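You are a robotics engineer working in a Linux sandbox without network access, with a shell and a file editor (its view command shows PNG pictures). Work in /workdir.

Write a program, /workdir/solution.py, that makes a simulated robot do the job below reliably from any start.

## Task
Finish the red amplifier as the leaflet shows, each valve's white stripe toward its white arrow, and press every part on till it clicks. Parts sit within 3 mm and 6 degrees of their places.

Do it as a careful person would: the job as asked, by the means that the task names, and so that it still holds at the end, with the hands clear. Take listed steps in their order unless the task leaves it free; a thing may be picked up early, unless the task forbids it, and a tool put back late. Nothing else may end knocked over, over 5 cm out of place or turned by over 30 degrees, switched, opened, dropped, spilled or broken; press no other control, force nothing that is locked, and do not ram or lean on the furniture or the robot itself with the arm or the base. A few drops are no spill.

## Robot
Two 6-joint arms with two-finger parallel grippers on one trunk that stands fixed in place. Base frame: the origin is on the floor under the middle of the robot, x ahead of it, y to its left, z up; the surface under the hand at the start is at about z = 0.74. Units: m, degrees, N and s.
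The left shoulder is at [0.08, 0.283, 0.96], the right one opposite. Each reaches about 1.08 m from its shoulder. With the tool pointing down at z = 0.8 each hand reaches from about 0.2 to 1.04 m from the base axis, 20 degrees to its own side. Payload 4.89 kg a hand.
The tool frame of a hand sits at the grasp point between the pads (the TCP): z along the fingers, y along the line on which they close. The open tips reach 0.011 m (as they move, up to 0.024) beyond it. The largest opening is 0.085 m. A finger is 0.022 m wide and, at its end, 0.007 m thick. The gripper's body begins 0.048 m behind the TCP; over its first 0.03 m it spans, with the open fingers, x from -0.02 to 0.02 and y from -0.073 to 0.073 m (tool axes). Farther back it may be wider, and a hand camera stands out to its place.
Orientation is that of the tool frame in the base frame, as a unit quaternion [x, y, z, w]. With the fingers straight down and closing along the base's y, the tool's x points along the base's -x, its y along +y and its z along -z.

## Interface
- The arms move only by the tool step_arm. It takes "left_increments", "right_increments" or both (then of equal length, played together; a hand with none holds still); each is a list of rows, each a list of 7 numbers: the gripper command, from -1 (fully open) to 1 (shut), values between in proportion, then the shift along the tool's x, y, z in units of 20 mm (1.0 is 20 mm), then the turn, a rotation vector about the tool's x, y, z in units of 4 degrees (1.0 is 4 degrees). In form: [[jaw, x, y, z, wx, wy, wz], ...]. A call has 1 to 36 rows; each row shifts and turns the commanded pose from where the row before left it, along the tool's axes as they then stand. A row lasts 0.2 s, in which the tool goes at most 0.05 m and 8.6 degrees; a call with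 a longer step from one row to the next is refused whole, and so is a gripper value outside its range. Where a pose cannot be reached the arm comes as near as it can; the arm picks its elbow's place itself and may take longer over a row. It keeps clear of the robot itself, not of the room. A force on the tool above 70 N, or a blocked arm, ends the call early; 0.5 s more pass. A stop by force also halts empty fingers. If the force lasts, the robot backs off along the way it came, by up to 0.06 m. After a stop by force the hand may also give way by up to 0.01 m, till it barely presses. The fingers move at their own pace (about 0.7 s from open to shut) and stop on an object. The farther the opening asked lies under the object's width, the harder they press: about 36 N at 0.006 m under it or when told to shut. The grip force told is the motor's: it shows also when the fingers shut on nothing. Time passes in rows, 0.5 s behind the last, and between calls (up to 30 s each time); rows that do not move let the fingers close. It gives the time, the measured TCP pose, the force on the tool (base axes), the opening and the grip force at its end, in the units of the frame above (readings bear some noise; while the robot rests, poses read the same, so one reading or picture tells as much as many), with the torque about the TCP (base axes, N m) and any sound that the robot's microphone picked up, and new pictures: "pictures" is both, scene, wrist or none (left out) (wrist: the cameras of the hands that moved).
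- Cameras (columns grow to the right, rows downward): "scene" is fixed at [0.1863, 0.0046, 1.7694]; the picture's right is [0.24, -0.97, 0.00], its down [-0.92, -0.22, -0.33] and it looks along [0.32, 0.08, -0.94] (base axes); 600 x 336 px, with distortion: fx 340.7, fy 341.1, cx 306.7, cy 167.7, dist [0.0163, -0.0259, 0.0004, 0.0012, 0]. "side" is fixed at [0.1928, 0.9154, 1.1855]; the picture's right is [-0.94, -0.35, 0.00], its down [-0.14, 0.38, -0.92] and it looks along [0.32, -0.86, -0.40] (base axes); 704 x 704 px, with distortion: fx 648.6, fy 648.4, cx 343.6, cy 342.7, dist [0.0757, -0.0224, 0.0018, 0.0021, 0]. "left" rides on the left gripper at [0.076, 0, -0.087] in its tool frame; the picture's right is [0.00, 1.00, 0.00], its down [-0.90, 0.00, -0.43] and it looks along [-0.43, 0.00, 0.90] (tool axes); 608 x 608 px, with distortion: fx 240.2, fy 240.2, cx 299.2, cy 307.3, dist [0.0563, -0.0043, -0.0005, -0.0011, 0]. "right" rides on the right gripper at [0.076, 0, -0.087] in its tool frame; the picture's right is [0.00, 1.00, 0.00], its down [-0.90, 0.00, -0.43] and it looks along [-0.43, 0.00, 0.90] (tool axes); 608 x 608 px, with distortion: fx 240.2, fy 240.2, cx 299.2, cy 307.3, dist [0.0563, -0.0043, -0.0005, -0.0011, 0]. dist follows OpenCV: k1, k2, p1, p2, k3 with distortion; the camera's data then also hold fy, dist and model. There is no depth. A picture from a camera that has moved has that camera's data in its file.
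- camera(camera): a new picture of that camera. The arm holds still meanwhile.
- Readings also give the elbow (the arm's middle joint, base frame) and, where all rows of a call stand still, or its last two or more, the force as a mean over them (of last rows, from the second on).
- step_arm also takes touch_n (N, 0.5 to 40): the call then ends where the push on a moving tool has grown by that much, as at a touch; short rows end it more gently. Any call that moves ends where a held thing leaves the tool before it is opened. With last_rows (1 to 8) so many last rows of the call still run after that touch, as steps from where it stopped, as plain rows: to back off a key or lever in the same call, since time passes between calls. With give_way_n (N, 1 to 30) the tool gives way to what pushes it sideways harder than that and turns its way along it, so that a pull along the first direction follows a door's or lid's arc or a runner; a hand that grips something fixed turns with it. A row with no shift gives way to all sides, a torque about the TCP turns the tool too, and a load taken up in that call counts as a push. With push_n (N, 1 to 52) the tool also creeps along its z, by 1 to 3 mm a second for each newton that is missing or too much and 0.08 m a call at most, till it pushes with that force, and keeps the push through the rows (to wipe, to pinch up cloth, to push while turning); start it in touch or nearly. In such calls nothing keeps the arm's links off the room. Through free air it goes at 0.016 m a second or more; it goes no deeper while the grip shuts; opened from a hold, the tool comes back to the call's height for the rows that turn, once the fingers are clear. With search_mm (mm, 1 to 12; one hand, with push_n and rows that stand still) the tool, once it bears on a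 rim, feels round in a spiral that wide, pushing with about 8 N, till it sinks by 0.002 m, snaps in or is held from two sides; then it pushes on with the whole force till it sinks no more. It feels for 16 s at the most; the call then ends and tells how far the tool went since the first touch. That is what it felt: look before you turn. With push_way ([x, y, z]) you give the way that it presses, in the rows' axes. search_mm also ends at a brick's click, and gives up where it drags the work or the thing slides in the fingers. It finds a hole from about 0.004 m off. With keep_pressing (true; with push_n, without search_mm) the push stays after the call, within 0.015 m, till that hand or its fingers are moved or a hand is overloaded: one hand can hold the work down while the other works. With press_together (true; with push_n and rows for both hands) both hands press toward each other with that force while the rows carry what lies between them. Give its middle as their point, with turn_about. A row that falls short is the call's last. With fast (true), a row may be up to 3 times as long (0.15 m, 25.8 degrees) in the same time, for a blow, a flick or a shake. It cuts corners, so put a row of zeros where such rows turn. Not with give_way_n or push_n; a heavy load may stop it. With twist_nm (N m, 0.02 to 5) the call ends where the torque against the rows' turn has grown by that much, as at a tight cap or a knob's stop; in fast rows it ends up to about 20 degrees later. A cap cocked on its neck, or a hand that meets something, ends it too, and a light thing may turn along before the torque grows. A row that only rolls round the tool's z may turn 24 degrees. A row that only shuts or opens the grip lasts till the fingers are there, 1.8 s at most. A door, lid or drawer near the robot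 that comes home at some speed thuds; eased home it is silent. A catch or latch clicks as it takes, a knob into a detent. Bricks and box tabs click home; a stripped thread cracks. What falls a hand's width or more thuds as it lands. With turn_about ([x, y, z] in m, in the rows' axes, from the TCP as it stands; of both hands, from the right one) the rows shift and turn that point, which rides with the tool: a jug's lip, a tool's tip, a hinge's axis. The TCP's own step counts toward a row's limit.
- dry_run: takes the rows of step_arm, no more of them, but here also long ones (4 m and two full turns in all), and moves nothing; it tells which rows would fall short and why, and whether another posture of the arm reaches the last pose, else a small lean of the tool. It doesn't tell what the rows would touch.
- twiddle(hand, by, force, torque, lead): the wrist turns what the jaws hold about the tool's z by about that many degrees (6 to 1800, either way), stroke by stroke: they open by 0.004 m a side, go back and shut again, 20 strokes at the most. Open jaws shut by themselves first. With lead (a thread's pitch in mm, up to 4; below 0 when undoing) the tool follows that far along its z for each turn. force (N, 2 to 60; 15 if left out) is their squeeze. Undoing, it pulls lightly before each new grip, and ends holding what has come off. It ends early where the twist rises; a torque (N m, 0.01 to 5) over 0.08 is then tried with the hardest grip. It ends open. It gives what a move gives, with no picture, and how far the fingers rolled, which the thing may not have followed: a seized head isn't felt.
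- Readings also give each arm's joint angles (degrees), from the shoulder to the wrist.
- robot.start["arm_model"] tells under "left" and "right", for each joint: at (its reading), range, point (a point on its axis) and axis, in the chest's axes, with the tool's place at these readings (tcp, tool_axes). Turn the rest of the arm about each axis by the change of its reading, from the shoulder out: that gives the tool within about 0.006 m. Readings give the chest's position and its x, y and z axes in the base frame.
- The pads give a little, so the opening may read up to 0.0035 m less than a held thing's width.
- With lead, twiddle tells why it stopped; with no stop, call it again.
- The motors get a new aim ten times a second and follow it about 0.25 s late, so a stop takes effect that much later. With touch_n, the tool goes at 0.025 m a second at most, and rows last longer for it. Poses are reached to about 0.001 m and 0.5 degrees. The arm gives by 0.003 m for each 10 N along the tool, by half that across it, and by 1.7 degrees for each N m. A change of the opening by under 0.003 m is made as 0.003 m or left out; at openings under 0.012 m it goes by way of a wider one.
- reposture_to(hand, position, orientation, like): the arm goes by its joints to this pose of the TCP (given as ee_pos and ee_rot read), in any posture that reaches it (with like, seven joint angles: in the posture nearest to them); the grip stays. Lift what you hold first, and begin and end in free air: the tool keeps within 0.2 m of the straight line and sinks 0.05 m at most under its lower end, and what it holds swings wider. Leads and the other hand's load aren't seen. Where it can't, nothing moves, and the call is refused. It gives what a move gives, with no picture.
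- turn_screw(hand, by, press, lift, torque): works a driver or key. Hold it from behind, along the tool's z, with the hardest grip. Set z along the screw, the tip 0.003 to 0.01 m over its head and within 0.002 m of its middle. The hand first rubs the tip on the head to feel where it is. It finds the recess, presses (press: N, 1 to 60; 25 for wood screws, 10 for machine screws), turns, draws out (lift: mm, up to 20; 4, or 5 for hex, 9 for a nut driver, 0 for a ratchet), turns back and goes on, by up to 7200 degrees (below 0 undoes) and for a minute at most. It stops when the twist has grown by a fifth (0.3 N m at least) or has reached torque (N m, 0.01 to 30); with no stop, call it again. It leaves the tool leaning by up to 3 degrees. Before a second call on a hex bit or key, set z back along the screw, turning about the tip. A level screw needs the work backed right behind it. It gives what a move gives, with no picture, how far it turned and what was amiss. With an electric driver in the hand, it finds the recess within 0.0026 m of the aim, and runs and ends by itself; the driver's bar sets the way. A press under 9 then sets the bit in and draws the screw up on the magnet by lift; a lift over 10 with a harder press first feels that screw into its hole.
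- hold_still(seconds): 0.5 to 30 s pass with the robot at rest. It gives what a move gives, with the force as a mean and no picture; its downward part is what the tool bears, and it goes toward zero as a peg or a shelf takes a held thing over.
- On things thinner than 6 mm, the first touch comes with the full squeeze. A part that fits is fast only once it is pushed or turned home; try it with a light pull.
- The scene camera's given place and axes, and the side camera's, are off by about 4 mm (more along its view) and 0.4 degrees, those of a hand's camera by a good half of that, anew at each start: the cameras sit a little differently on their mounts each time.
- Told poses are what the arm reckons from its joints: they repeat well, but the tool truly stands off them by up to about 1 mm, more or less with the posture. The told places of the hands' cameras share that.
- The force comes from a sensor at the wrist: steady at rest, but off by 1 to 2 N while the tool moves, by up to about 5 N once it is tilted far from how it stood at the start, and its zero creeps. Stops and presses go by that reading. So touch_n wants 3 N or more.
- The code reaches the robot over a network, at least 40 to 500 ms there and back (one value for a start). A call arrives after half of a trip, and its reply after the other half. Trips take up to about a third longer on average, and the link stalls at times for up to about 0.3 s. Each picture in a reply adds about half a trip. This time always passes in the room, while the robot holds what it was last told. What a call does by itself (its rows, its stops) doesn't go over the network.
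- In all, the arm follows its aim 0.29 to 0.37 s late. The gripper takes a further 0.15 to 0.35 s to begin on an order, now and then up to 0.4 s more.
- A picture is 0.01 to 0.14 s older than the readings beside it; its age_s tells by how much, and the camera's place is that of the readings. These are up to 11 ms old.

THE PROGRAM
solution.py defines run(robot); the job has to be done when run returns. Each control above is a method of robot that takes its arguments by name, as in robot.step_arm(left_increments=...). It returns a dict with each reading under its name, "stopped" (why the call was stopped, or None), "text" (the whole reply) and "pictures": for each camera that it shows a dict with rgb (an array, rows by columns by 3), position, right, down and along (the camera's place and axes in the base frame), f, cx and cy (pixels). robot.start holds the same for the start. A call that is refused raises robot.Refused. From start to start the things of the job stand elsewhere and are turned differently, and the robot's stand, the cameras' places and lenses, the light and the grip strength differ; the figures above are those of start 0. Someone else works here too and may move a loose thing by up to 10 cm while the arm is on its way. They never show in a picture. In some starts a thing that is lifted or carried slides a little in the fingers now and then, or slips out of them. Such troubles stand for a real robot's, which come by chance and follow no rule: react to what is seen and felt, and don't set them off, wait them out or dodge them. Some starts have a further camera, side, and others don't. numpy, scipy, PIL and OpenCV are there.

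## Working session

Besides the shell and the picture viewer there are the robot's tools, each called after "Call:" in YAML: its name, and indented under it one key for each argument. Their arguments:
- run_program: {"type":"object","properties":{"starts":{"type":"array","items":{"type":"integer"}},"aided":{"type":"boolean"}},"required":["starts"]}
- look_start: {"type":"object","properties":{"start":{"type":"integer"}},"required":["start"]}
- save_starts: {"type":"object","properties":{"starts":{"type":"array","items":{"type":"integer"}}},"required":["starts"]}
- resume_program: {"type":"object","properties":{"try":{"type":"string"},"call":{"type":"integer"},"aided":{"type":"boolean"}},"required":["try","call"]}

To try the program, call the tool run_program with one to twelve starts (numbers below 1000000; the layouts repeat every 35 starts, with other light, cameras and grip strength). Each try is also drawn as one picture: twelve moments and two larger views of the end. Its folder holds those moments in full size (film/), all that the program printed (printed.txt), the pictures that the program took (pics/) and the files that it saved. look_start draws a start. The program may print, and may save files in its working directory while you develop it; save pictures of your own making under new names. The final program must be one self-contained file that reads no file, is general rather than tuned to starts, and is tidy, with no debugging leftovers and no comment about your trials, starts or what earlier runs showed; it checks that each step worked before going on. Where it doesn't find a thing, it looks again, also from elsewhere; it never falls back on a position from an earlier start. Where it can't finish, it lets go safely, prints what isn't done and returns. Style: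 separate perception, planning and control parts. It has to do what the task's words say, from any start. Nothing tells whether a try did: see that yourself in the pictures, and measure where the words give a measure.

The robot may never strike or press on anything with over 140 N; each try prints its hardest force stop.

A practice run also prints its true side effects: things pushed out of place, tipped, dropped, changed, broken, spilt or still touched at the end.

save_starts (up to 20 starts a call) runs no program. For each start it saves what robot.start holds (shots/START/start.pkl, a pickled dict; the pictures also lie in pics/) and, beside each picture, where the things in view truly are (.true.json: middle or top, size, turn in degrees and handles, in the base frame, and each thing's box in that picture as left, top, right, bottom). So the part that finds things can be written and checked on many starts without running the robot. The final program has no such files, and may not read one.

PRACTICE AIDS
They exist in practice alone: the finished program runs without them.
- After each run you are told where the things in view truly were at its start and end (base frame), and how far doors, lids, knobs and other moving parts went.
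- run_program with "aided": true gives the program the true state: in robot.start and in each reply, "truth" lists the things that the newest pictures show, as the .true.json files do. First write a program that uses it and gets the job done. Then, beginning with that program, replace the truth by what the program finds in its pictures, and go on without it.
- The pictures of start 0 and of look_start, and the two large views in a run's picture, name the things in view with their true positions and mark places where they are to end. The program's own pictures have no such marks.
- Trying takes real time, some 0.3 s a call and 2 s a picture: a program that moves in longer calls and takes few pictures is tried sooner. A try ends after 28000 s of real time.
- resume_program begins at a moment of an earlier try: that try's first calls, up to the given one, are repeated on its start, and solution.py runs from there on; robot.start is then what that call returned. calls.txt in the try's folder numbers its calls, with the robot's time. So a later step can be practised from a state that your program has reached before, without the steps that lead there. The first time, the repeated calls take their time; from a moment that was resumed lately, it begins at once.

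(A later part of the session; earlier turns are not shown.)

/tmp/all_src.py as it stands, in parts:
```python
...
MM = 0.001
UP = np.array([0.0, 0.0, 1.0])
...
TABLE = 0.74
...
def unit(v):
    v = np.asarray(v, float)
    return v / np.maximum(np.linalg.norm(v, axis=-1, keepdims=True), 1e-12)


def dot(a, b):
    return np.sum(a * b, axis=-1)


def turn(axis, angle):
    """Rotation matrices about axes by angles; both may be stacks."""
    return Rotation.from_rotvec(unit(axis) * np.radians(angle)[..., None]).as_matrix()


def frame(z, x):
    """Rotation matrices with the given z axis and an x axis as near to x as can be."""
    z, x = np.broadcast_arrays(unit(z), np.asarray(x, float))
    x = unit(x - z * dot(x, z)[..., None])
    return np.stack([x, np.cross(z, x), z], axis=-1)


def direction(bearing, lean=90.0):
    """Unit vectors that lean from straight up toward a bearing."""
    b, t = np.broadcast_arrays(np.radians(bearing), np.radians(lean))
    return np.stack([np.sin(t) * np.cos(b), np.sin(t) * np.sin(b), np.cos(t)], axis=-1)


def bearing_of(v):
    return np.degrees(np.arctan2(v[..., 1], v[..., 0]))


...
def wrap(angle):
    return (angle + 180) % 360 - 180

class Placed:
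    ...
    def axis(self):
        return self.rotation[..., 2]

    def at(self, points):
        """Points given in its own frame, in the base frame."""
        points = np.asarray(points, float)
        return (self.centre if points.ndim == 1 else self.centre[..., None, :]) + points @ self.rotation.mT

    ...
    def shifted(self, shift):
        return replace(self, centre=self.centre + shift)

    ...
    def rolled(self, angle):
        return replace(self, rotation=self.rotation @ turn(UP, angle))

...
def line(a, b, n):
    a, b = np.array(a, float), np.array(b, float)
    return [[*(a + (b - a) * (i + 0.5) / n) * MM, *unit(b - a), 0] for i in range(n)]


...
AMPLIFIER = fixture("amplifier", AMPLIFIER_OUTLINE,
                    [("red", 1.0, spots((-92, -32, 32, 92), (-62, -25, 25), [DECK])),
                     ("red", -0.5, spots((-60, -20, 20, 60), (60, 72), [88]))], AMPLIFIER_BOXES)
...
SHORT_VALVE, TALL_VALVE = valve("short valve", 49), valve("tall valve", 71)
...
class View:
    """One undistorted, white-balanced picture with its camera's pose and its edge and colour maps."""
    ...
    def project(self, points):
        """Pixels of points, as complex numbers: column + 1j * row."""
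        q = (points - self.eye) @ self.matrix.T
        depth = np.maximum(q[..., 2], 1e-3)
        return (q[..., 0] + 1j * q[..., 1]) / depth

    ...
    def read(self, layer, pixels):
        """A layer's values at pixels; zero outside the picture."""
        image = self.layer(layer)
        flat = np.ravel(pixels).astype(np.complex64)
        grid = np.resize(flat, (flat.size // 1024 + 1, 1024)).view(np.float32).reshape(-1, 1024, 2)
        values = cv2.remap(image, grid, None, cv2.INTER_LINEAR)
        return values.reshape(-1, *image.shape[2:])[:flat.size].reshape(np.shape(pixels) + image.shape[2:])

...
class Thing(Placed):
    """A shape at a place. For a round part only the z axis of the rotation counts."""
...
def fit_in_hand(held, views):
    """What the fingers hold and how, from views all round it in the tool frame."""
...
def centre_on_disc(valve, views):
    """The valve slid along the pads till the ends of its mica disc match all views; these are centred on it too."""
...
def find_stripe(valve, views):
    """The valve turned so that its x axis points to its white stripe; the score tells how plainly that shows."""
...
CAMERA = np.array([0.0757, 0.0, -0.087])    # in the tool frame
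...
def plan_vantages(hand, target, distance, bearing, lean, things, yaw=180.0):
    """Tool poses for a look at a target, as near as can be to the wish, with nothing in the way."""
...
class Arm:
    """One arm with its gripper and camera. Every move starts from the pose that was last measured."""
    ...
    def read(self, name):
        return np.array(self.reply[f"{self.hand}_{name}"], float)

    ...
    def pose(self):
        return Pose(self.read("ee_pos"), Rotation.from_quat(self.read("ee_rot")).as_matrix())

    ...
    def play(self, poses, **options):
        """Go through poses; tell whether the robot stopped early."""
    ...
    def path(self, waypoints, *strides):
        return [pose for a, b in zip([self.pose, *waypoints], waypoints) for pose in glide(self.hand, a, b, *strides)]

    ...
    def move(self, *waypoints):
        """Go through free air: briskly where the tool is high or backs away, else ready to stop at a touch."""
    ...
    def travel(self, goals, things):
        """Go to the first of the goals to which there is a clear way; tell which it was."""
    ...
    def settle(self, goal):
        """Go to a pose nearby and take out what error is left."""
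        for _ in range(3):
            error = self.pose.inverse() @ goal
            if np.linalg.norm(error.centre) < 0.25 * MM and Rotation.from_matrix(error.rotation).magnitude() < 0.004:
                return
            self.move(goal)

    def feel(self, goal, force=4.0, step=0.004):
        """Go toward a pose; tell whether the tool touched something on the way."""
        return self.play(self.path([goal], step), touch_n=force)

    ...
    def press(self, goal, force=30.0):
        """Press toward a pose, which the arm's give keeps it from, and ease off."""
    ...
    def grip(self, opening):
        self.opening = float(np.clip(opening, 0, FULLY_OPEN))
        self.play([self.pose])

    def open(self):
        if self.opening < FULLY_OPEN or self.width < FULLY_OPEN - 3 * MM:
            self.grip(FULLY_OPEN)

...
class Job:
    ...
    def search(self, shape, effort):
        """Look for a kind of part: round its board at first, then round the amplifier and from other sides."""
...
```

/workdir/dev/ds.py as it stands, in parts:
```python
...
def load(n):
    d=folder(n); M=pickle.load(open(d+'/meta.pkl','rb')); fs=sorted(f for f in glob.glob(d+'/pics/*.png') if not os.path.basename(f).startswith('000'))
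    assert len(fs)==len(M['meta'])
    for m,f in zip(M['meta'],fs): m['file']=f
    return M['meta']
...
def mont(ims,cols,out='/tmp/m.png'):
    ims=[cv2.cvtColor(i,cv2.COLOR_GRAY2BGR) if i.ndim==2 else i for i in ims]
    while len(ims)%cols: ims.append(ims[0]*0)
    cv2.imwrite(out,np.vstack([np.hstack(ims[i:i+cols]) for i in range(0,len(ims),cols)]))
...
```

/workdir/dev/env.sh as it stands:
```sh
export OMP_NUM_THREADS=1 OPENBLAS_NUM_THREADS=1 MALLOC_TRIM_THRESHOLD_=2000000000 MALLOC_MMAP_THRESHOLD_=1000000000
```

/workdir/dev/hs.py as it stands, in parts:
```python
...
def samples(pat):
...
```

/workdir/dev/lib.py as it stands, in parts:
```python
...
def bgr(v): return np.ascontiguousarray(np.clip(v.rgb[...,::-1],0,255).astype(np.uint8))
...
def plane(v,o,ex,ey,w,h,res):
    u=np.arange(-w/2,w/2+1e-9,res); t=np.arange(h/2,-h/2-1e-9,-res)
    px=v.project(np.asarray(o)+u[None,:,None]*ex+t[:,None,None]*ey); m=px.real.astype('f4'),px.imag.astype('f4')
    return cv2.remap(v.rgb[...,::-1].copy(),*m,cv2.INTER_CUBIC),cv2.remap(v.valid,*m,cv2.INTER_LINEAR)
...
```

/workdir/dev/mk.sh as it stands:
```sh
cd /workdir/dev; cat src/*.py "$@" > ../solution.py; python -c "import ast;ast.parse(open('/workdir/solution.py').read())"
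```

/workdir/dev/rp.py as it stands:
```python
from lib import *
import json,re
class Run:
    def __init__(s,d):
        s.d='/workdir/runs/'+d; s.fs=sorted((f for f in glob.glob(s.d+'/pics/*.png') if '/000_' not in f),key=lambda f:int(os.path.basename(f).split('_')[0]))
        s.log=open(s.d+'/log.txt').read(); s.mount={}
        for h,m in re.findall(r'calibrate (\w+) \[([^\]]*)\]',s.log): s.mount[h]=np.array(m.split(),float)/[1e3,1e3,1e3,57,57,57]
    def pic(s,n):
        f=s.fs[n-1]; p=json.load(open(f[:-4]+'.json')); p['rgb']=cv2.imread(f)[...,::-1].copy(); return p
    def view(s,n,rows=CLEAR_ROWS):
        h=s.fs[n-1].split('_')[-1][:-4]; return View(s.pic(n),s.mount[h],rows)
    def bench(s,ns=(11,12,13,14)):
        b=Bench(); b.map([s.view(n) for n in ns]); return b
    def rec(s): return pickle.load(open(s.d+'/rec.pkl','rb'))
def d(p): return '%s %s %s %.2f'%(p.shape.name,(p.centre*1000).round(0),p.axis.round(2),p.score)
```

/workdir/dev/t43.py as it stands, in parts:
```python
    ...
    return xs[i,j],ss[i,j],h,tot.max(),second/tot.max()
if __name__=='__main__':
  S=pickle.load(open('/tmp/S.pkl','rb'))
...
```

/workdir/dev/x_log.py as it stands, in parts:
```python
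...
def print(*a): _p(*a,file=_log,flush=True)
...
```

View /tmp/m.png

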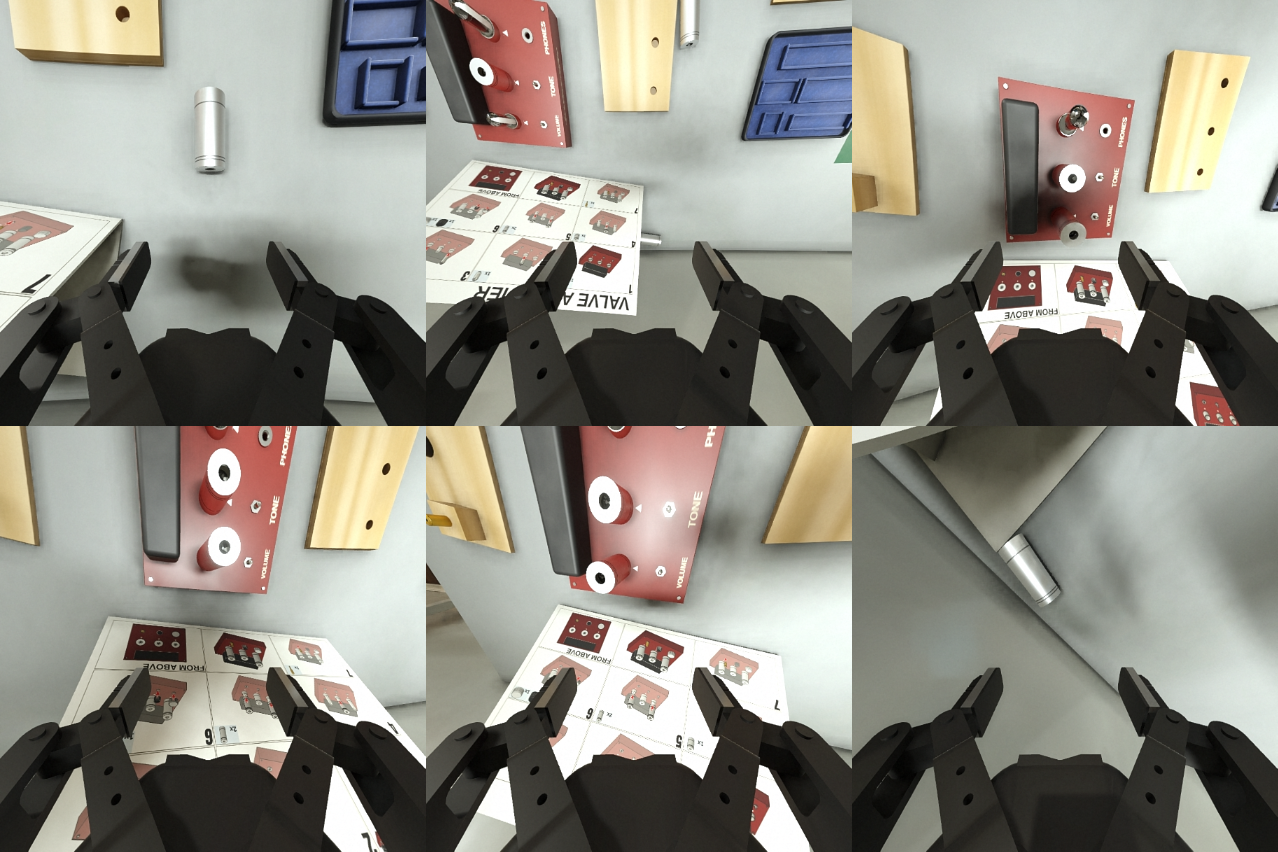

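```bash
cd /workdir/runs/028_start17; sed -n '1,32p' log.txt | cut -c1-170; grep -n "volume knob" log.txt | head -5 | cut -c1-200; for s in 26 31 34 11 32; do grep -A12 -m1 "short valve.* x-\?[0-9]* err" ../028_start$s/log.txt | grep "disc\|inspect\|feel\|seek\|snap" | cut -c1-150 | head -8; echo; done
```

```text
  [0-16 p4 t13] map_table 1.22 0.97 0.82 1.46 err [-4.   0.1] 0.4
  [16-27 p7 t41] calibrate left [ 0.8  1.4 -4.7  0.2  0.1  0.1] err [-0.3 -0. ] 0.2
  [27-38 p10 t60] calibrate right [-0.3  1.5 -2.1 -0.4 -0.1 -0.1] err [-0.3 -0.1] 0.6
  [38-54 p14 t79] map_table 1.40 1.08 0.99 1.51 err [-0.7  0. ] 0.6
  [54-68 p18 t100] search short valve 0 tall valve 0.90 | tall valve 0.88 | short valve 0.51 | short shield 0.36 | tall shield 0.34 | tall shield 0.33
  [68-78 p21 t144] look_closely left short valve [620.4 224.7 750.5] [-1.    0.01  0.  ] 0.91 err [0.4 0.7 0.5] tilt 90 yaw 0.0
  [78-90 p21 t172] pick left grasp w49 o65 m11.0 LOOSE axis [-0. -0. -1.] width 48.8
      feel 4 True [0.2 0.2 7.9] [0. 1. 1.]
  [90-95 p21 t185] put_down short valve [575.3 310.2 750.4] [0.86 0.5  0.  ] 0.30
  [95-105 p24 t203] look_closely left short valve [578.8 305.3 750.5] [0.88 0.48 0.  ] 0.98 err [-0.2  0.3 -0.5] tilt 90 yaw -59.0
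  [105-117 p24 t230] pick left grasp w21 o37 m16.9 firm axis [ 0. -0. -1.] width 20.8
  [117-130 p28 t252] inspect left short valve [ 5.2  0.  17. ] [ 1.    0.   -0.01] 0.13 x90 err [0.7 1.1 0. ] tilt 44 yaw 139.0
  [130-146 p28 t275] hand_over right short valve [ 0.4  0.5 32. ] [-0.01  0.01 -1.  ] 0.13
      disc 0.5 -> 0.7
  [146-159 p32 t294] inspect right short valve [ 0.7  0.  31. ] [-0.01  0.   -1.  ] 10.09 x141 err [-0.1 -0.3  0. ] tilt 46 yaw 31.0
  [163-164 p33 t307] check_amplifier True 0.70 err [-0.1 -0. ] 0.6
  [166-167 p34 t312] check_amplifier True 0.68 err [-0.3 -0.1] 0.6
      feel 4 True [-0.6  0.4  3.5] [0. 1. 2.]
      ! call 172 snap stopped in row 8 (right hand): the force on the tool changed by as much as was asked; the commanded pose now lies on the row's lin
      feel 30.0 True [-0.2 -0.3 16.3] [-0.  1.  1.]
  [159-174 p34 t323] fit True short valve
The short valve is fitted.
  [174-186 p37 t345] look_closely left tall valve [474.3 183.8 780.7] [ 0.01 -0.    1.  ] 0.81 err [-0.7  0.8 -1.3] tilt 0 yaw -92.0
  [186-198 p37 t368] pick left grasp w21 o37 m14.7 firm axis [-0.01  0.   -1.  ] width 20.4
      disc 1.3 -> 2.0
  [198-212 p41 t389] inspect left tall valve [ 2.   0.  26.5] [ 0.  0. -1.] 7.01 x-160 err [ 0.4 -0.6  1.6] tilt 45 yaw 168.0
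  [217-218 p42 t404] check_amplifier True 0.73 err [-0.5 -0.1] 0.3
  [220-221 p43 t409] check_amplifier True 0.66 err [-0.4  0. ] 0.3
      feel 4 True [0.7 0.2 6. ] [ 2. -1.  0.]
      ! call 226 snap stopped in row 10 (left hand): the force on the tool changed by as much as was asked; the commanded pose now lies on the row's lin
      feel 30.0 True [ 1.6 -0.5 14.4] [ 4. -3. -1.]
  [212-228 p43 t421] fit True left tall valve
85:  [562-575 p99 t1002] search volume knob 0 volume knob 0.65 | tone knob 0.55 | jack adapter 0.55
86:  [575-588 p102 t1036] look_closely left volume knob [ 390.3 -362.   755.1] [-0.53 -0.07  0.85] 0.66 err [ 0.3 -0.  -0.9] tilt 30 yaw -48.0
90:  [837-849 p110 t1129] search volume knob 0 volume knob 0.66 | jack adapter 0.54 | tone knob 0.52
91:  [849-862 p113 t1164] look_closely left volume knob [ 390.3 -362.1  755.5] [-0.54 -0.05  0.84] 0.68 err [ 0.3 -0.1 -0.5] tilt 30 yaw -48.0
95:  [1111-1123 p121 t1261] search volume knob 0 volume knob 0.67 | jack adapter 0.53 | tone knob 0.53
  [90-103 p25 t202] inspect left short valve [ 5.2  0.  18.3] [ 1.  0. -0.] -0.01 x90 err [-0.1  0.9  0.4] tilt 45 yaw 76.0
      disc -0.2 -> 0.5
  [118-131 p29 t245] inspect right short valve [ 0.5  0.  32.3] [ 0.01  0.   -1.  ] 9.62 x-169 err [-0.2 -0.2  1.6] tilt 44 yaw -11.0
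      feel 4 True [1.4 0.2 6.6] [-0.  0. -0.]
      seek [ 1.4 -2.  -4.1] [-1.  1.  1.] and): it sank and bears again, or is held from two sides; the commanded pos
      ! call 145 snap stopped in row 9 (right hand): the force on the tool changed by as much as was asked; the commanded pose now lies on the row's l
      feel 30.0 True [-0.6  0.8 15.1] [-3.  3.  2.]

  [88-101 p25 t212] inspect left short valve [ 5.1  0.  17. ] [1. 0. 0.] -0.11 x90 err [-0.9  1.  -0.3] tilt 45 yaw 0.0
      disc -0.6 -> -0.8
  [115-128 p29 t257] inspect right short valve [-0.8  0.  31.7] [-0.  0. -1.] 11.64 x-90 err [-0.   0.2 -0.3] tilt 45 yaw -89.0
      feel 4 True [ 0.2 -0.3  0.9] [ 0. -1.  1.]
      ! call 141 snap stopped in row 8 (right hand): the force on the tool changed by as much as was asked; the commanded pose now lies on the row's l
      feel 30.0 True [-0.3 -0.4 13.6] [-0. -1.  1.]

  [90-103 p25 t202] inspect left short valve [ 9.2  0.  16. ] [ 1.    0.   -0.03] -0.05 x90 err [ 0.1 -0.1 -0.6] tilt 46 yaw 114.0
      disc -0.2 -> 0.4
  [119-132 p29 t246] inspect right short valve [ 0.4  0.  30. ] [ 0.01  0.   -1.  ] 8.88 x162 err [ 0.1  0.1 -0.3] tilt 45 yaw 10.0
      feel 4 True [ 0.9 -0.3  7.3] [ 1. -0.  0.]
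      seek [ 0.4 -1.4 -3.5] [ 0. -0.  1.] and): it sank and bears again, or is held from two sides; the commanded pos
      ! call 146 snap stopped in row 9 (right hand): the force on the tool changed by as much as was asked; the commanded pose now lies on the row's l
      feel 30.0 True [-0.2  0.9 15.2] [2. 3. 0.]

  [90-103 p25 t202] inspect left short valve [-0.5  0.  30.2] [-0.  0. -1.] 8.26 x51 err [-0.1 -0.5  0.7] tilt 45 yaw -39.0
      feel 4 True [ 0.3 -0.1  2. ] [-0. -0.  2.]
      ! call 116 snap 
      feel 30.0 False [ 0.3 -0.  11.1] [-6.  4. 28.]
      disc 0.9 -> 0.5
  [145-158 p34 t301] inspect left tall valve [ 0.5  0.  27.4] [ 0.01  0.   -1.  ] 9.17 x51 err [-0.2 -0.1  0.7] tilt 45 yaw -39.0

  [172-185 p39 t418] inspect left short valve [ 7.1  0.  22.8] [ 1.    0.   -0.05] -0.18 x90 err [-0.1  1.3 -0.8] tilt 48 yaw 146.0
      disc 0.4 -> -0.2
  [201-214 p43 t466] inspect right short valve [-0.2  0.  30.3] [ 0.  0. -1.] 10.26 x134 err [-0.8  0.3  0.1] tilt 44 yaw 34.0
      feel 4 True [ 0.2 -0.5  2.5] [ 0. -0.  1.]
      ! call 227 snap 
      feel 30.0 False [ 1.1  0.7 11.7] [-2. -6. 28.]
```

```bash
cd /workdir/dev; cat hs.py t41.py; python - <<'E'
import pickle
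R=pickle.load(open('/workdir/runs/028_start17/rec.pkl','rb'))
for r in R[:7]: print(r['out'][0], r['truth'].get('short valve'))
E
```

```text
# in-hand samples of upright valves with the true stripe (from the final yaw)
from rp import *
def hv(r,x):
    out=[]
    for told,info in x['views']:
        v=View(r.pic(info['n']),info['mount']); eye,axes=v.eye,v.axes
        tool=Pose(None,axes@told[1].T); tool.centre=eye-tool.rotation@told[0]
        out.append(v.of_hand(tool,finger_corners(2*SH[x['prior'][0]].radius-0.0005)))
    return out
def samples(pat):
    for dd in sorted(glob.glob('/workdir/runs/'+pat)):
        r=Run(dd.split('/')[-1]); m=re.search(r'SEATED.*',r.log)
        if not m: continue
        yaws=[int(y) for y in re.findall(r'yaw([+-]\d+)',m[0])]; last=None; k=0; R={x['views'][-1][1]['n']:x for x in r.rec()}
        for l in r.log.splitlines():
            q=re.search(r' p(\d+) t\d+\] inspect (\w+) \w+ valve.* x(-?\d+)',l)
            if q: last=q
            if l.endswith('valve is fitted.') and k<len(yaws):
                x=R[int(last[1])]; yield dd.split('/')[-1]+' '+last[2],Thing(SH[x['prior'][0]],*x['prior'][1:]),hv(r,x),int(last[3])-yaws[k]; k+=1
from hs import *
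import sys
for name,held,vs,t in samples(sys.argv[1]):
    p=fit_in_hand(held,vs); p2=centre_on_disc(p,vs); q=find_stripe(p2,vs); e=wrap(bearing_of(q.rotation[:,0])-t)
    print(name,p.shape.name,(p.centre*1000).round(1),'x %.1f'%(p2.centre[0]*1000),'true',t,'err %.1f'%e,'%.1f'%q.score)
short valve [{'name': 'short valve', 'centre': [0.48, -0.005, 0.953], 'size': [0.021, 0.021, 0.049], 'yaw': 139.0, 'tilt': 44, 'foot_top_z': [0.925, 0.981]}]
short valve [{'name': 'short valve', 'centre': [0.48, 0.0, 0.951], 'size': [0.021, 0.021, 0.049], 'yaw': 31.0, 'tilt': 46, 'foot_top_z': [0.923, 0.979]}]
tall valve [{'name': 'short valve', 'centre': [0.5, -0.087, 0.801], 'size': [0.021, 0.021, 0.049], 'yaw': -122.0, 'tilt': 0, 'foot_top_z': [0.776, 0.825]}]
tall valve [{'name': 'short valve', 'centre': [0.5, -0.087, 0.801], 'size': [0.021, 0.021, 0.049], 'yaw': -122.0, 'tilt': 0, 'foot_top_z': [0.776, 0.825]}]
tall valve [{'name': 'short valve', 'centre': [0.5, -0.087, 0.801], 'size': [0.021, 0.021, 0.049], 'yaw': -122.0, 'tilt': 0, 'foot_top_z': [0.776, 0.825]}]
short shield [{'name': 'short valve', 'centre': [0.5, -0.087, 0.801], 'size': [0.021, 0.021, 0.049], 'yaw': -122.0, 'tilt': 0, 'foot_top_z': [0.776, 0.825]}]
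short shield [{'name': 'short valve', 'centre': [0.5, -0.087, 0.801], 'size': [0.021, 0.021, 0.049], 'yaw': -122.0, 'tilt': 0, 'foot_top_z': [0.776, 0.825]}]
```

```bash
cd /workdir/dev; . ./env.sh; python t41.py '028*'; cat > t51.py <<'E'
from hs import *
import sys
ims=[]
for name,held,vs,t in list(samples('028_start17'))[:2]+list(samples('028_start26'))[:1]:
    p=fit_in_hand(held,vs); p2=centre_on_disc(p,vs); q=find_stripe(p2,vs); h=q.shape.length/2
    row=[]
    for v in vs:
        ac=unit(np.cross(q.axis,v.eye-q.centre))
        im,_=plane(v,q.centre,ac,q.axis,0.032,0.06,0.00016); im=np.ascontiguousarray(np.clip(im,0,255).astype(np.uint8))
        e=bearing_of(q.rotation[:,0])-t; sg=np.sign(q.axis[2])
        for rel,col in ((0,(0,0,255)),(-wrap(e)*sg,(0,255,0))):
            for a in (-22.5,22.5):
                P=q.at(10.6*MM*direction(a+rel)+(h-0.008)*UP)
                if dot(P-q.at((h-0.008)*UP),v.eye-P)>0:
                    n=np.cross(ac,q.axis); X=v.eye+(P-v.eye)*dot(q.centre-v.eye,n)/dot(P-v.eye,n)
                    c=(int((dot(X-q.centre,ac)+0.016)/0.00016),int((0.03-dot(X-q.centre,q.axis))/0.00016)); cv2.line(im,(c[0],c[1]-10),(c[0],c[1]+5),col,1)
        row.append(im)
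    ims+=row
mont(ims,4)
E
python t51.py
```

```text
028_start11 left short valve [-2.5  0.  30.2] x -0.5 true 49 err 1.5 8.2
028_start11 left tall valve [ 0.9  0.  27.4] x 0.5 true 50 err 0.5 9.2
028_start11 right tall valve [-0.9  0.  33.9] x 0.1 true -111 err -0.5 9.8
028_start17 right short valve [ 0.5  0.  31. ] x 0.7 true 134 err 7.5 10.1
028_start17 left tall valve [ 1.3  0.  26.5] x 2.0 true -163 err 2.5 7.0
028_start17 right tall valve [ 0.9  0.  28.5] x 0.6 true 165 err -0.5 9.3
028_start26 right short valve [-0.2  0.  32.3] x 0.5 true -165 err -4.5 9.6
028_start26 left tall valve [ 0.6  0.  27.5] x 0.4 true 79 err -1.5 7.5
028_start26 right tall valve [-0.4  0.  29.1] x 0.3 true 139 err 1.5 10.8
028_start31 right short valve [-0.6  0.  31.7] x -0.8 true -92 err 1.5 11.8
028_start31 right tall valve [-1.5  0.  28.5] x -1.3 true -140 err -0.5 13.8
028_start31 right tall valve [-0.8  0.  28.3] x -0.9 true 141 err 1.5 13.5
028_start32 right short valve [ 0.4  0.  30.3] x -0.2 true 134 err 0.5 10.3
028_start32 right tall valve [ 1.5  0.  30.8] x 1.5 true 164 err 1.5 9.6
028_start32 right tall valve [ 0.1  0.  28.6] x 0.4 true 137 err 2.5 12.2
028_start34 right short valve [-0.2  0.  30. ] x 0.4 true 164 err -1.5 8.9
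028_start34 right tall valve [-0.9  0.  28.4] x 0.6 true 164 err -1.5 10.1
028_start34 right tall valve [-0.9  0.  27.8] x -0.1 true -163 err -3.5 10.7
```

View /tmp/m.png

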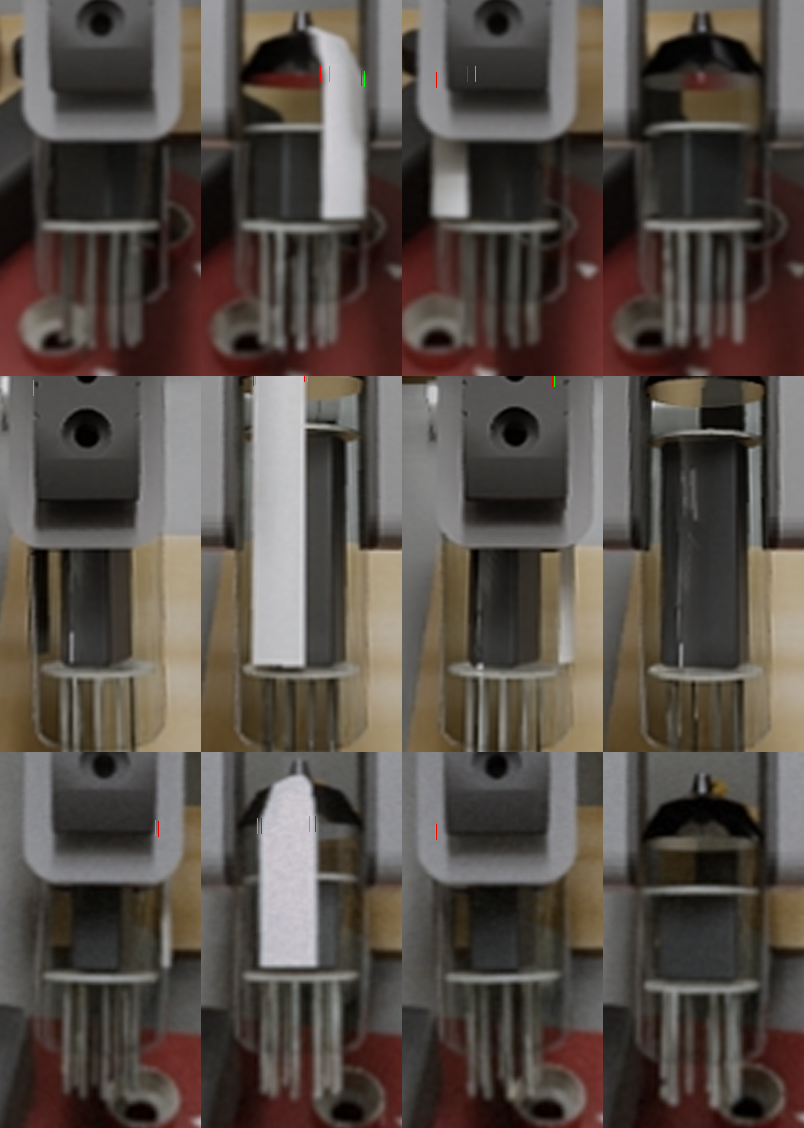

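```bash
cd /workdir/dev; . ./env.sh; sed -n '165,175p' ../runs/028_start17/calls.txt; cat > x4.py <<'E'

def run(robot):
    arm=Arm(robot,'right'); arm.opening=0
    def show(tag):
        T=robot.camera(camera='right')['truth']; t=[x for x in T if x['name']=='short valve']
        print(tag,((arm.pose.centre-p0.centre)*1000).round(1),'%.1f'%bearing_of(arm.pose.rotation[:,0]),'%.1f'%(arm.width*1000),arm.read('ft_force').round(1),arm.read('wrist_torque').round(2),arm.reply.get('heard'),t and (t[0]['centre'],t[0]['yaw'],t[0]['tilt']))
    p0=arm.pose; show('start')
    arm.feel(p0.shifted(-0.024*UP),4,0.002); show('touch')
    p=arm.pose
    for k in range(1,18):
        arm.play([p.shifted(-k*MM*UP)]); show('press %d'%k)
        if arm.read('ft_force')[2]>32: break
    arm.grip(0.035); show('open')
E
sh mk.sh x4.py
```

```text
165 308.5 s step_arm
166 312.0 s step_arm
167 312.1 s camera
168 313.3 s step_arm
169 314.2 s step_arm
170 315.0 s step_arm
171 318.2 s step_arm
172 320.5 s step_arm
173 321.7 s step_arm
174 322.8 s step_arm
175 329.6 s dry_run
```

Call:
resume_program:
  try: "028_start17"
  call: 170
  aided: true

```text
start 17: the program ran to its end; ended at 326 s after 17 calls; force stops 0; side effects: none; picture: runs/029_start17/film.png
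truly, at the start (base frame, m): headphone amplifier middle [0.495, -0.082, 0.784], turned -129.0 degrees; short valve middle [0.62, 0.224, 0.75], turned 0.0 degrees; tall valve middle [0.475, 0.183, 0.782], turned -92.0 degrees; tall valve middle [0.667, 0.108, 0.75], turned -108.0 degrees; short valve shield middle [0.554, 0.144, 0.77], turned 5.0 degrees; tall valve shield middle [0.391, 0.098, 0.756], turned -172.0 degrees; tall valve shield middle [0.464, 0.343, 0.756], turned 98.0 degrees; volume knob middle [0.39, -0.362, 0.756], turned -48.0 degrees; tone knob middle [0.525, -0.302, 0.759], turned -131.0 degrees; jack adapter middle [0.564, -0.298, 0.779], turned -86.0 degrees; knob board middle [0.494, -0.303, 0.761], turned -86.0 degrees; valve board middle [0.543, 0.146, 0.747], turned -92.0 degrees; recorder foot joint middle [0.429, 0.43, 0.762], turned -90.0 degrees; amplifier leaflet middle [0.846, -0.127, 0.873], turned -86.0 degrees; recorder case middle [0.585, 0.51, 0.749], turned -90.0 degrees
truly, at the end (base frame, m): headphone amplifier middle [0.495, -0.082, 0.784], turned -129.0 degrees; short valve middle [0.5, -0.087, 0.801], turned -122.0 degrees; tall valve middle [0.475, 0.183, 0.782], turned -92.0 degrees; tall valve middle [0.667, 0.108, 0.75], turned -108.0 degrees; short valve shield middle [0.554, 0.144, 0.77], turned 5.0 degrees; tall valve shield middle [0.391, 0.098, 0.756], turned -172.0 degrees; tall valve shield middle [0.464, 0.343, 0.756], turned 98.0 degrees; volume knob middle [0.39, -0.362, 0.756], turned -48.0 degrees; tone knob middle [0.525, -0.302, 0.759], turned -131.0 degrees; jack adapter middle [0.564, -0.298, 0.779], turned -86.0 degrees; knob board middle [0.494, -0.303, 0.761], turned -86.0 degrees; valve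 board middle [0.543, 0.146, 0.747], turned -92.0 degrees; recorder foot joint middle [0.429, 0.43, 0.762], turned -90.0 degrees; recorder head joint middle [0.429, 0.547, 0.763], turned -90.0 degrees; recorder middle joint middle [0.367, 0.505, 0.76], turned -90.0 degrees; recorder rest middle [0.4, 0.505, 0.746], turned -90.0 degrees
start [0. 0. 0.] -76.9 20.4 [0.7 1.2 1.1] [-0.18  0.11  0.  ] None ([0.501, -0.086, 0.822], -122.0, 1)
touch [ -0.1  -0.1 -20.4] -76.9 20.4 [0.7 1.2 0.8] [-0.2   0.11  0.01] None ([0.501, -0.086, 0.802], -122.0, 1)
press 1 [ -0.1  -0.1 -20.4] -76.9 20.4 [0.4 0.9 3.4] [-0.18  0.13  0.01] None ([0.501, -0.086, 0.802], -122.0, 1)
press 2 [ -0.1  -0.1 -20.6] -76.9 20.4 [-0.5  0.3  8. ] [-0.17  0.2   0.01] None ([0.501, -0.086, 0.802], -122.0, 1)
press 3 [ -0.2   0.2 -20.7] -76.9 20.4 [-2.3 -0.2 15.8] [-0.29  0.32  0.01] None ([0.501, -0.086, 0.802], -122.0, 1)
press 4 [ -0.4  -0.4 -21.9] -76.9 20.4 [-5.3 -3.1 21.9] [-0.18  0.28  0.02] snap ([0.5, -0.087, 0.801], -122.0, 1)
press 5 [ -0.5  -0.2 -21.9] -76.9 20.4 [-7.9 -5.4 31.5] [-0.19  0.38 -0.03] None ([0.5, -0.087, 0.801], -122.0, 1)
press 6 [ -0.3  -0.2 -22.1] -76.9 20.4 [-9.2 -6.7 40.7] [-0.31  0.41  0.01] None ([0.5, -0.087, 0.801], -122.0, 1)
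open [  0.1   0.3 -22. ] -76.9 35.2 [ 0.1 -0.2  0.9] [0.02 0.03 0.  ] None ([0.5, -0.087, 0.801], -122.0, 0)
```

```bash
cd /workdir/dev; . ./env.sh; cat > t52.py <<'E'
# stripe estimate against the truth at the time of the last view, and the final yaw
from hs import *
import sys
for dd in sorted(sum((glob.glob('/workdir/runs/'+p) for p in sys.argv[1:]),[])):
    try: r=Run(dd.split('/')[-1]); R={x['views'][-1][1]['n']:x for x in r.rec()}
    except Exception: continue
    m=re.search(r'SEATED.*',r.log)
    if not m: continue
    yaws=[int(y) for y in re.findall(r'yaw([+-]\d+)',m[0])]; k=0
    for l in r.log.splitlines():
        q=re.search(r' p(\d+) t\d+\] inspect (\w+) (\w+ valve).* x(-?\d+).* yaw (-?[\d.]+)',l)
        if q: last=q
        if l.endswith('valve is fitted.') and k<len(yaws):
            x=R[int(last[1])]; told,info=x['views'][-1]; v=View(r.pic(info['n']),info['mount']); tool=v.axes@told[1].T
            a=np.arange(-180,180,.25); ax=x['out'][2][:,2]; xs=frame(ax,direction(a))[...,1]@tool.T
            e=np.abs(wrap(bearing_of(xs)-float(last[5]))); t=a[e.argmin()]
            print(dd[-11:],last[2],last[3],'est',last[4],'true then %.1f'%t,'(mod30 %.0f)'%(t%30),'err %.1f'%wrap(int(last[4])-t),'final',yaws[k],' twist %.1f'%(yaws[k]-wrap(int(last[4])-t))); k+=1
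E
python t52.py '026*' '028*'
```

```text
026_start18 right short valve est 176 true then 176.8 (mod30 27) err -0.8 final 0  twist 0.8
026_start18 right tall valve est 138 true then 137.0 (mod30 17) err 1.0 final 1  twist 0.0
026_start18 right tall valve est -72 true then -71.8 (mod30 18) err -0.2 final -1  twist -0.8
026_start23 right short valve est -145 true then -145.0 (mod30 5) err 0.0 final -1  twist -1.0
026_start23 left tall valve est 147 true then 149.2 (mod30 29) err -2.2 final -2  twist 0.2
026_start23 right tall valve est 140 true then 139.5 (mod30 20) err 0.5 final 1  twist 0.5
026_start25 right short valve est 45 true then 45.0 (mod30 15) err 0.0 final -1  twist -1.0
026_start25 right tall valve est 170 true then 170.2 (mod30 20) err -0.2 final 1  twist 1.2
026_start25 right tall valve est 81 true then 80.5 (mod30 20) err 0.5 final 0  twist -0.5
/026_start6 left short valve est -59 true then -60.0 (mod30 0) err 1.0 final 2  twist 1.0
/026_start6 right tall valve est -144 true then -145.5 (mod30 4) err 1.5 final 0  twist -1.5
/026_start6 right tall valve est -140 true then -140.0 (mod30 10) err 0.0 final -1  twist -1.0
028_start11 left short valve est 51 true then 49.0 (mod30 19) err 2.0 final 2  twist 0.0
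028_start11 left tall valve est 51 true then 48.8 (mod30 19) err 2.2 final 1  twist -1.2
028_start11 right tall valve est -111 true then -111.5 (mod30 8) err 0.5 final 0  twist -0.5
028_start17 right short valve est 141 true then 139.5 (mod30 20) err 1.5 final 7  twist 5.5
028_start17 left tall valve est -160 true then -163.2 (mod30 17) err 3.2 final 3  twist -0.2
028_start17 right tall valve est 164 true then 166.2 (mod30 16) err -2.2 final -1  twist 1.2
028_start26 right short valve est -169 true then -164.8 (mod30 15) err -4.2 final -4  twist 0.2
028_start26 left tall valve est 78 true then 78.5 (mod30 18) err -0.5 final -1  twist -0.5
028_start26 right tall valve est 140 true then 139.2 (mod30 19) err 0.8 final 1  twist 0.2
028_start31 right short valve est -90 true then -90.5 (mod30 30) err 0.5 final 2  twist 1.5
028_start31 right tall valve est -140 true then -140.0 (mod30 10) err 0.0 final 0  twist 0.0
028_start31 right tall valve est 142 true then 142.2 (mod30 22) err -0.2 final 1  twist 1.2
028_start32 right short valve est 134 true then 136.2 (mod30 16) err -2.2 final 0  twist 2.2
028_start32 right tall valve est 165 true then 165.8 (mod30 16) err -0.8 final 1  twist 1.8
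028_start32 right tall valve est 139 true then 138.8 (mod30 19) err 0.2 final 2  twist 1.8
028_start34 right short valve est 162 true then 165.8 (mod30 16) err -3.8 final -2  twist 1.8
028_start34 right tall valve est 162 true then 165.5 (mod30 16) err -3.5 final -2  twist 1.5
028_start34 right tall valve est -166 true then -166.2 (mod30 14) err 0.2 final -3  twist -3.2
```

```bash
cd /workdir/dev; . ./env.sh; cat > x4.py <<'E'

def run(robot):
    arm=Arm(robot,'right'); arm.opening=0
    def show(tag):
        T=robot.camera(camera='right')['truth']; t=[x for x in T if x['name']=='short valve']
        print(tag,t and (t[0]['centre'],t[0]['yaw'],t[0]['tilt']))
    p0=arm.pose
    arm.feel(p0.shifted(-0.024*UP),4,0.002); show('touch'); grip=arm.pose
    arm.grip(0.033); arm.move(grip.shifted(0.06*UP)); show('up'); arm.open()
    head=np.array([0.5,-0.087,0.822]); amp=Thing(AMPLIFIER,np.array([.495,-.082,TABLE]),turn(UP,-129.))
    things=[amp,Thing(SHORT_VALVE,head-0.02*UP,np.eye(3))]
    for dist,lean in ((0.13,0),(0.13,20),(0.13,35),(0.13,50)):
        g=plan_vantages('right',head,dist,-129-90,lean,things,bearing_of(grip.rotation[:,0]))
        arm.travel(g,things); show('view %s %s %s'%(dist,lean,(arm.pose.at(CAMERA)-head).round(3)))
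    arm.move(grip.shifted(0.06*UP)); arm.grip(0.033); arm.feel(grip,5); arm.grip(0); show('regrip')
    arm.settle(grip.rolled(7.)); show('rolled'); arm.press(arm.pose.shifted(-0.015*UP)); show('pressed %s'%arm.clicked)
    arm.grip(0.033); arm.move(grip.shifted(0.06*UP)); show('up')
E
sh mk.sh x4.py
```

```text
(no output)
```

Call:
resume_program:
  try: "028_start17"
  call: 170
  aided: true

```text
start 17: the program ran to its end; ended at 353 s after 34 calls; force stops 0; side effects: none; picture: runs/030_start17/film.png
truly, at the start (base frame, m): headphone amplifier middle [0.495, -0.082, 0.784], turned -129.0 degrees; short valve middle [0.62, 0.224, 0.75], turned 0.0 degrees; tall valve middle [0.475, 0.183, 0.782], turned -92.0 degrees; tall valve middle [0.667, 0.108, 0.75], turned -108.0 degrees; short valve shield middle [0.554, 0.144, 0.77], turned 5.0 degrees; tall valve shield middle [0.391, 0.098, 0.756], turned -172.0 degrees; tall valve shield middle [0.464, 0.343, 0.756], turned 98.0 degrees; volume knob middle [0.39, -0.362, 0.756], turned -48.0 degrees; tone knob middle [0.525, -0.302, 0.759], turned -131.0 degrees; jack adapter middle [0.564, -0.298, 0.779], turned -86.0 degrees; knob board middle [0.494, -0.303, 0.761], turned -86.0 degrees; valve board middle [0.543, 0.146, 0.747], turned -92.0 degrees; recorder foot joint middle [0.429, 0.43, 0.762], turned -90.0 degrees; amplifier leaflet middle [0.846, -0.127, 0.873], turned -86.0 degrees; recorder case middle [0.585, 0.51, 0.749], turned -90.0 degrees
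truly, at the end (base frame, m): headphone amplifier middle [0.495, -0.082, 0.784], turned -129.0 degrees; short valve middle [0.5, -0.087, 0.801], turned -130.0 degrees; tall valve middle [0.475, 0.183, 0.782], turned -92.0 degrees; tall valve middle [0.667, 0.108, 0.75], turned -108.0 degrees; short valve shield middle [0.554, 0.144, 0.77], turned 5.0 degrees; tall valve shield middle [0.391, 0.098, 0.756], turned -172.0 degrees; tall valve shield middle [0.464, 0.343, 0.756], turned 98.0 degrees; volume knob middle [0.39, -0.362, 0.756], turned -48.0 degrees; tone knob middle [0.525, -0.302, 0.759], turned -131.0 degrees; jack adapter middle [0.564, -0.298, 0.779], turned -86.0 degrees; knob board middle [0.494, -0.303, 0.761], turned -86.0 degrees; valve board middle [0.543, 0.146, 0.747], turned -92.0 degrees; recorder foot joint middle [0.429, 0.43, 0.762], turned -90.0 degrees; recorder head joint middle [0.429, 0.547, 0.763], turned -90.0 degrees; recorder middle joint middle [0.367, 0.505, 0.76], turned -90.0 degrees; recorder rest middle [0.4, 0.505, 0.746], turned -90.0 degrees
touch ([0.501, -0.086, 0.802], -122.0, 1)
up ([0.501, -0.087, 0.802], -122.0, 0)
view 0.13 0 [-0.    -0.     0.129] ([0.501, -0.087, 0.802], -122.0, 0)
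view 0.13 20 [-0.035  0.028  0.123] ([0.501, -0.087, 0.802], -122.0, 0)
view 0.13 35 [-0.071  0.018  0.106] ([0.501, -0.087, 0.802], -122.0, 0)
view 0.13 50 [-0.078  0.063  0.083] ([0.501, -0.087, 0.802], -122.0, 0)
regrip ([0.501, -0.087, 0.802], -122.0, 1)
rolled ([0.501, -0.086, 0.803], -130.0, 1)
pressed True ([0.5, -0.086, 0.801], -130.0, 1)
up ([0.5, -0.087, 0.801], -130.0, 0)
```

```bash
cd /workdir/dev; . ./env.sh; cat > t53.py <<'E'
from rp import *
fs=sorted(glob.glob('/workdir/runs/030_start17/pics/*right.png')); print([os.path.basename(f) for f in fs])
ims=[]
for f in fs[-9:-4]+fs[-1:]:
    p=json.load(open(f[:-4]+'.json')); p['rgb']=cv2.imread(f)[...,::-1].copy(); v=View(p,np.array([-0.3,1.5,-2.1,-.4,-.1,-.1])/[1e3,1e3,1e3,57,57,57],480)
    c=v.project(np.array([.501,-.087,.812])); x,y=int(c.real),int(c.imag)
    ims.append(cv2.resize(bgr(v)[y-45:y+45,x-45:x+45],None,fx=4,fy=4,interpolation=cv2.INTER_CUBIC))
mont(ims,3)
E
python t53.py
```

```text
['203_right.png', '206_right.png', '211_right.png', '214_right.png', '217_right.png', '221_right.png', '227_right.png', '231_right.png', '233_right.png', '237_right.png']
```

View /tmp/m.png

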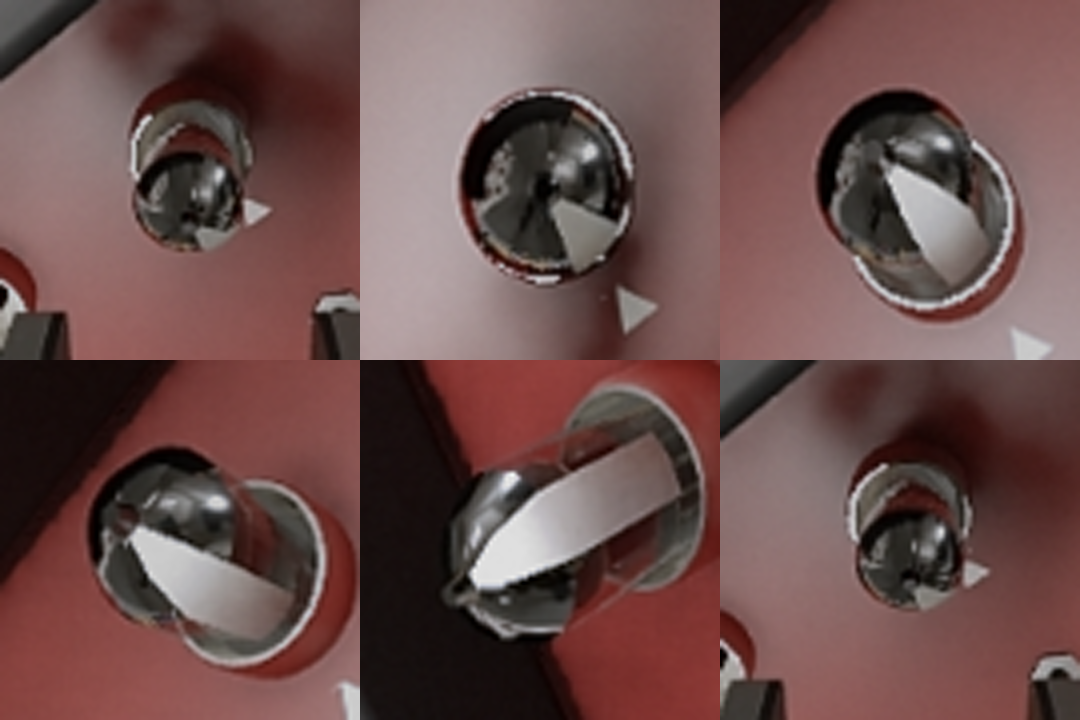

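```bash
cd /workdir/dev; . ./env.sh; cat > st.py <<'E'
from rp import *
def stripe_twist(valve, view, prof=((0,0.3),(3.2,7.6),(7.5,10.5),(18,10.5)), half=22.5, d=0.5, k=0.6, dbg=None):
    prof=np.array(prof)
    depth=np.interp(np.linspace(0.3,3,30),np.arange(4),prof[:,0]); radius=np.interp(np.linspace(0.3,3,30),np.arange(4),prof[:,1])
    angles=np.arange(-25,25.1,0.5)
    heights=(valve.shape.length/2-depth*MM)[:,None]*UP
    def edge(side,off):
        a=angles[:,None]+side*half
        return view.project(valve.at((radius[:,None]*direction(a)+side*off*direction(a+90))*MM+heights))
    inner,outer=(np.hstack([edge(-1,o),edge(1,o)]) for o in (-d,d))
    def scores(shifts):
        a,b=(np.log(view.read('light',p+shifts[:,None,None])+20) for p in (inner,outer))
        return np.tanh((a-b)/k).mean(-1)
    best=0
    for step,n in ((0.7,9),(0.15,5)):
        g=np.arange(-n,n+1)*step; shifts=best+(g[:,None]+1j*g).ravel(); s=scores(shifts); i,j=np.unravel_index(s.argmax(),s.shape); best=shifts[i]
    if dbg is not None: dbg.append((inner[j]+outer[j])/2+best)
    return angles[j],s.max(),best
if __name__=='__main__':
  fs=sorted(glob.glob('/workdir/runs/030_start17/pics/*right.png')); ims=[]
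  valve=Thing(SHORT_VALVE,np.array([.501,-.087,.802]),turn(UP,-129.-90))
  for f in fs[-8:-4]:
    p=json.load(open(f[:-4]+'.json')); p['rgb']=cv2.imread(f)[...,::-1].copy(); v=View(p,np.array([-0.3,1.5,-2.1,-.4,-.1,-.1])/[1e3,1e3,1e3,57,57,57],480)
    for prof in (((0,2.3),(3,7.8),(7.5,10.5),(18,10.5)),((0,2),(3.2,7.6),(7.5,10.6),(14,10.6)),((0.5,2),(3.5,7.8),(8,10.6),(18,10.6))):
        dbg=[]; t=time.time(); print(prof,stripe_twist(valve,v,prof,dbg=dbg),round(time.time()-t,2))
    c=v.project(np.array([.501,-.087,.815])); x,y=int(c.real),int(c.imag)
    im=cv2.resize(bgr(v)[y-35:y+35,x-35:x+35],None,fx=7,fy=7,interpolation=cv2.INTER_CUBIC)
    for q in dbg[0]: cv2.circle(im,(int((q.real-x+35+.5)*7),int((q.imag-y+35+.5)*7)),1,(0,255,0),-1)
    ims.append(im)
  mont(ims,2)
E
python st.py
```

```text
((0, 2.3), (3, 7.8), (7.5, 10.5), (18, 10.5)) (np.float64(11.0), np.float32(0.9051283), np.complex128(-1.25+2.0999999999999996j)) 1.55
((0, 2), (3.2, 7.6), (7.5, 10.6), (14, 10.6)) (np.float64(10.0), np.float32(0.90743), np.complex128(-1.25+1.7999999999999996j)) 0.16
((0.5, 2), (3.5, 7.8), (8, 10.6), (18, 10.6)) (np.float64(10.5), np.float32(0.90704614), np.complex128(-1.25+1.9499999999999997j)) 0.16
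((0, 2.3), (3, 7.8), (7.5, 10.5), (18, 10.5)) (np.float64(9.5), np.float32(0.8687998), np.complex128(-2.0999999999999996-0.39999999999999997j)) 0.24
((0, 2), (3.2, 7.6), (7.5, 10.6), (14, 10.6)) (np.float64(9.0), np.float32(0.9200875), np.complex128(-2.0999999999999996-0.5499999999999999j)) 0.17
((0.5, 2), (3.5, 7.8), (8, 10.6), (18, 10.6)) (np.float64(10.0), np.float32(0.87645245), np.complex128(-2.55-0.7j)) 0.17
((0, 2.3), (3, 7.8), (7.5, 10.5), (18, 10.5)) (np.float64(8.5), np.float32(0.8702031), np.complex128(-1+1.25j)) 0.2
((0, 2), (3.2, 7.6), (7.5, 10.6), (14, 10.6)) (np.float64(8.5), np.float32(0.8970244), np.complex128(-1+1.25j)) 0.18
((0.5, 2), (3.5, 7.8), (8, 10.6), (18, 10.6)) (np.float64(8.0), np.float32(0.8745572), np.complex128(-1.4+0.85j)) 0.18
((0, 2.3), (3, 7.8), (7.5, 10.5), (18, 10.5)) (np.float64(9.5), np.float32(0.93753994), np.complex128(-0.85+1.7j)) 0.2
((0, 2), (3.2, 7.6), (7.5, 10.6), (14, 10.6)) (np.float64(9.0), np.float32(0.9482386), np.complex128(-1.4+1.9499999999999997j)) 0.15
((0.5, 2), (3.5, 7.8), (8, 10.6), (18, 10.6)) (np.float64(9.5), np.float32(0.9420136), np.complex128(-1.5499999999999998+2.0999999999999996j)) 0.15
```

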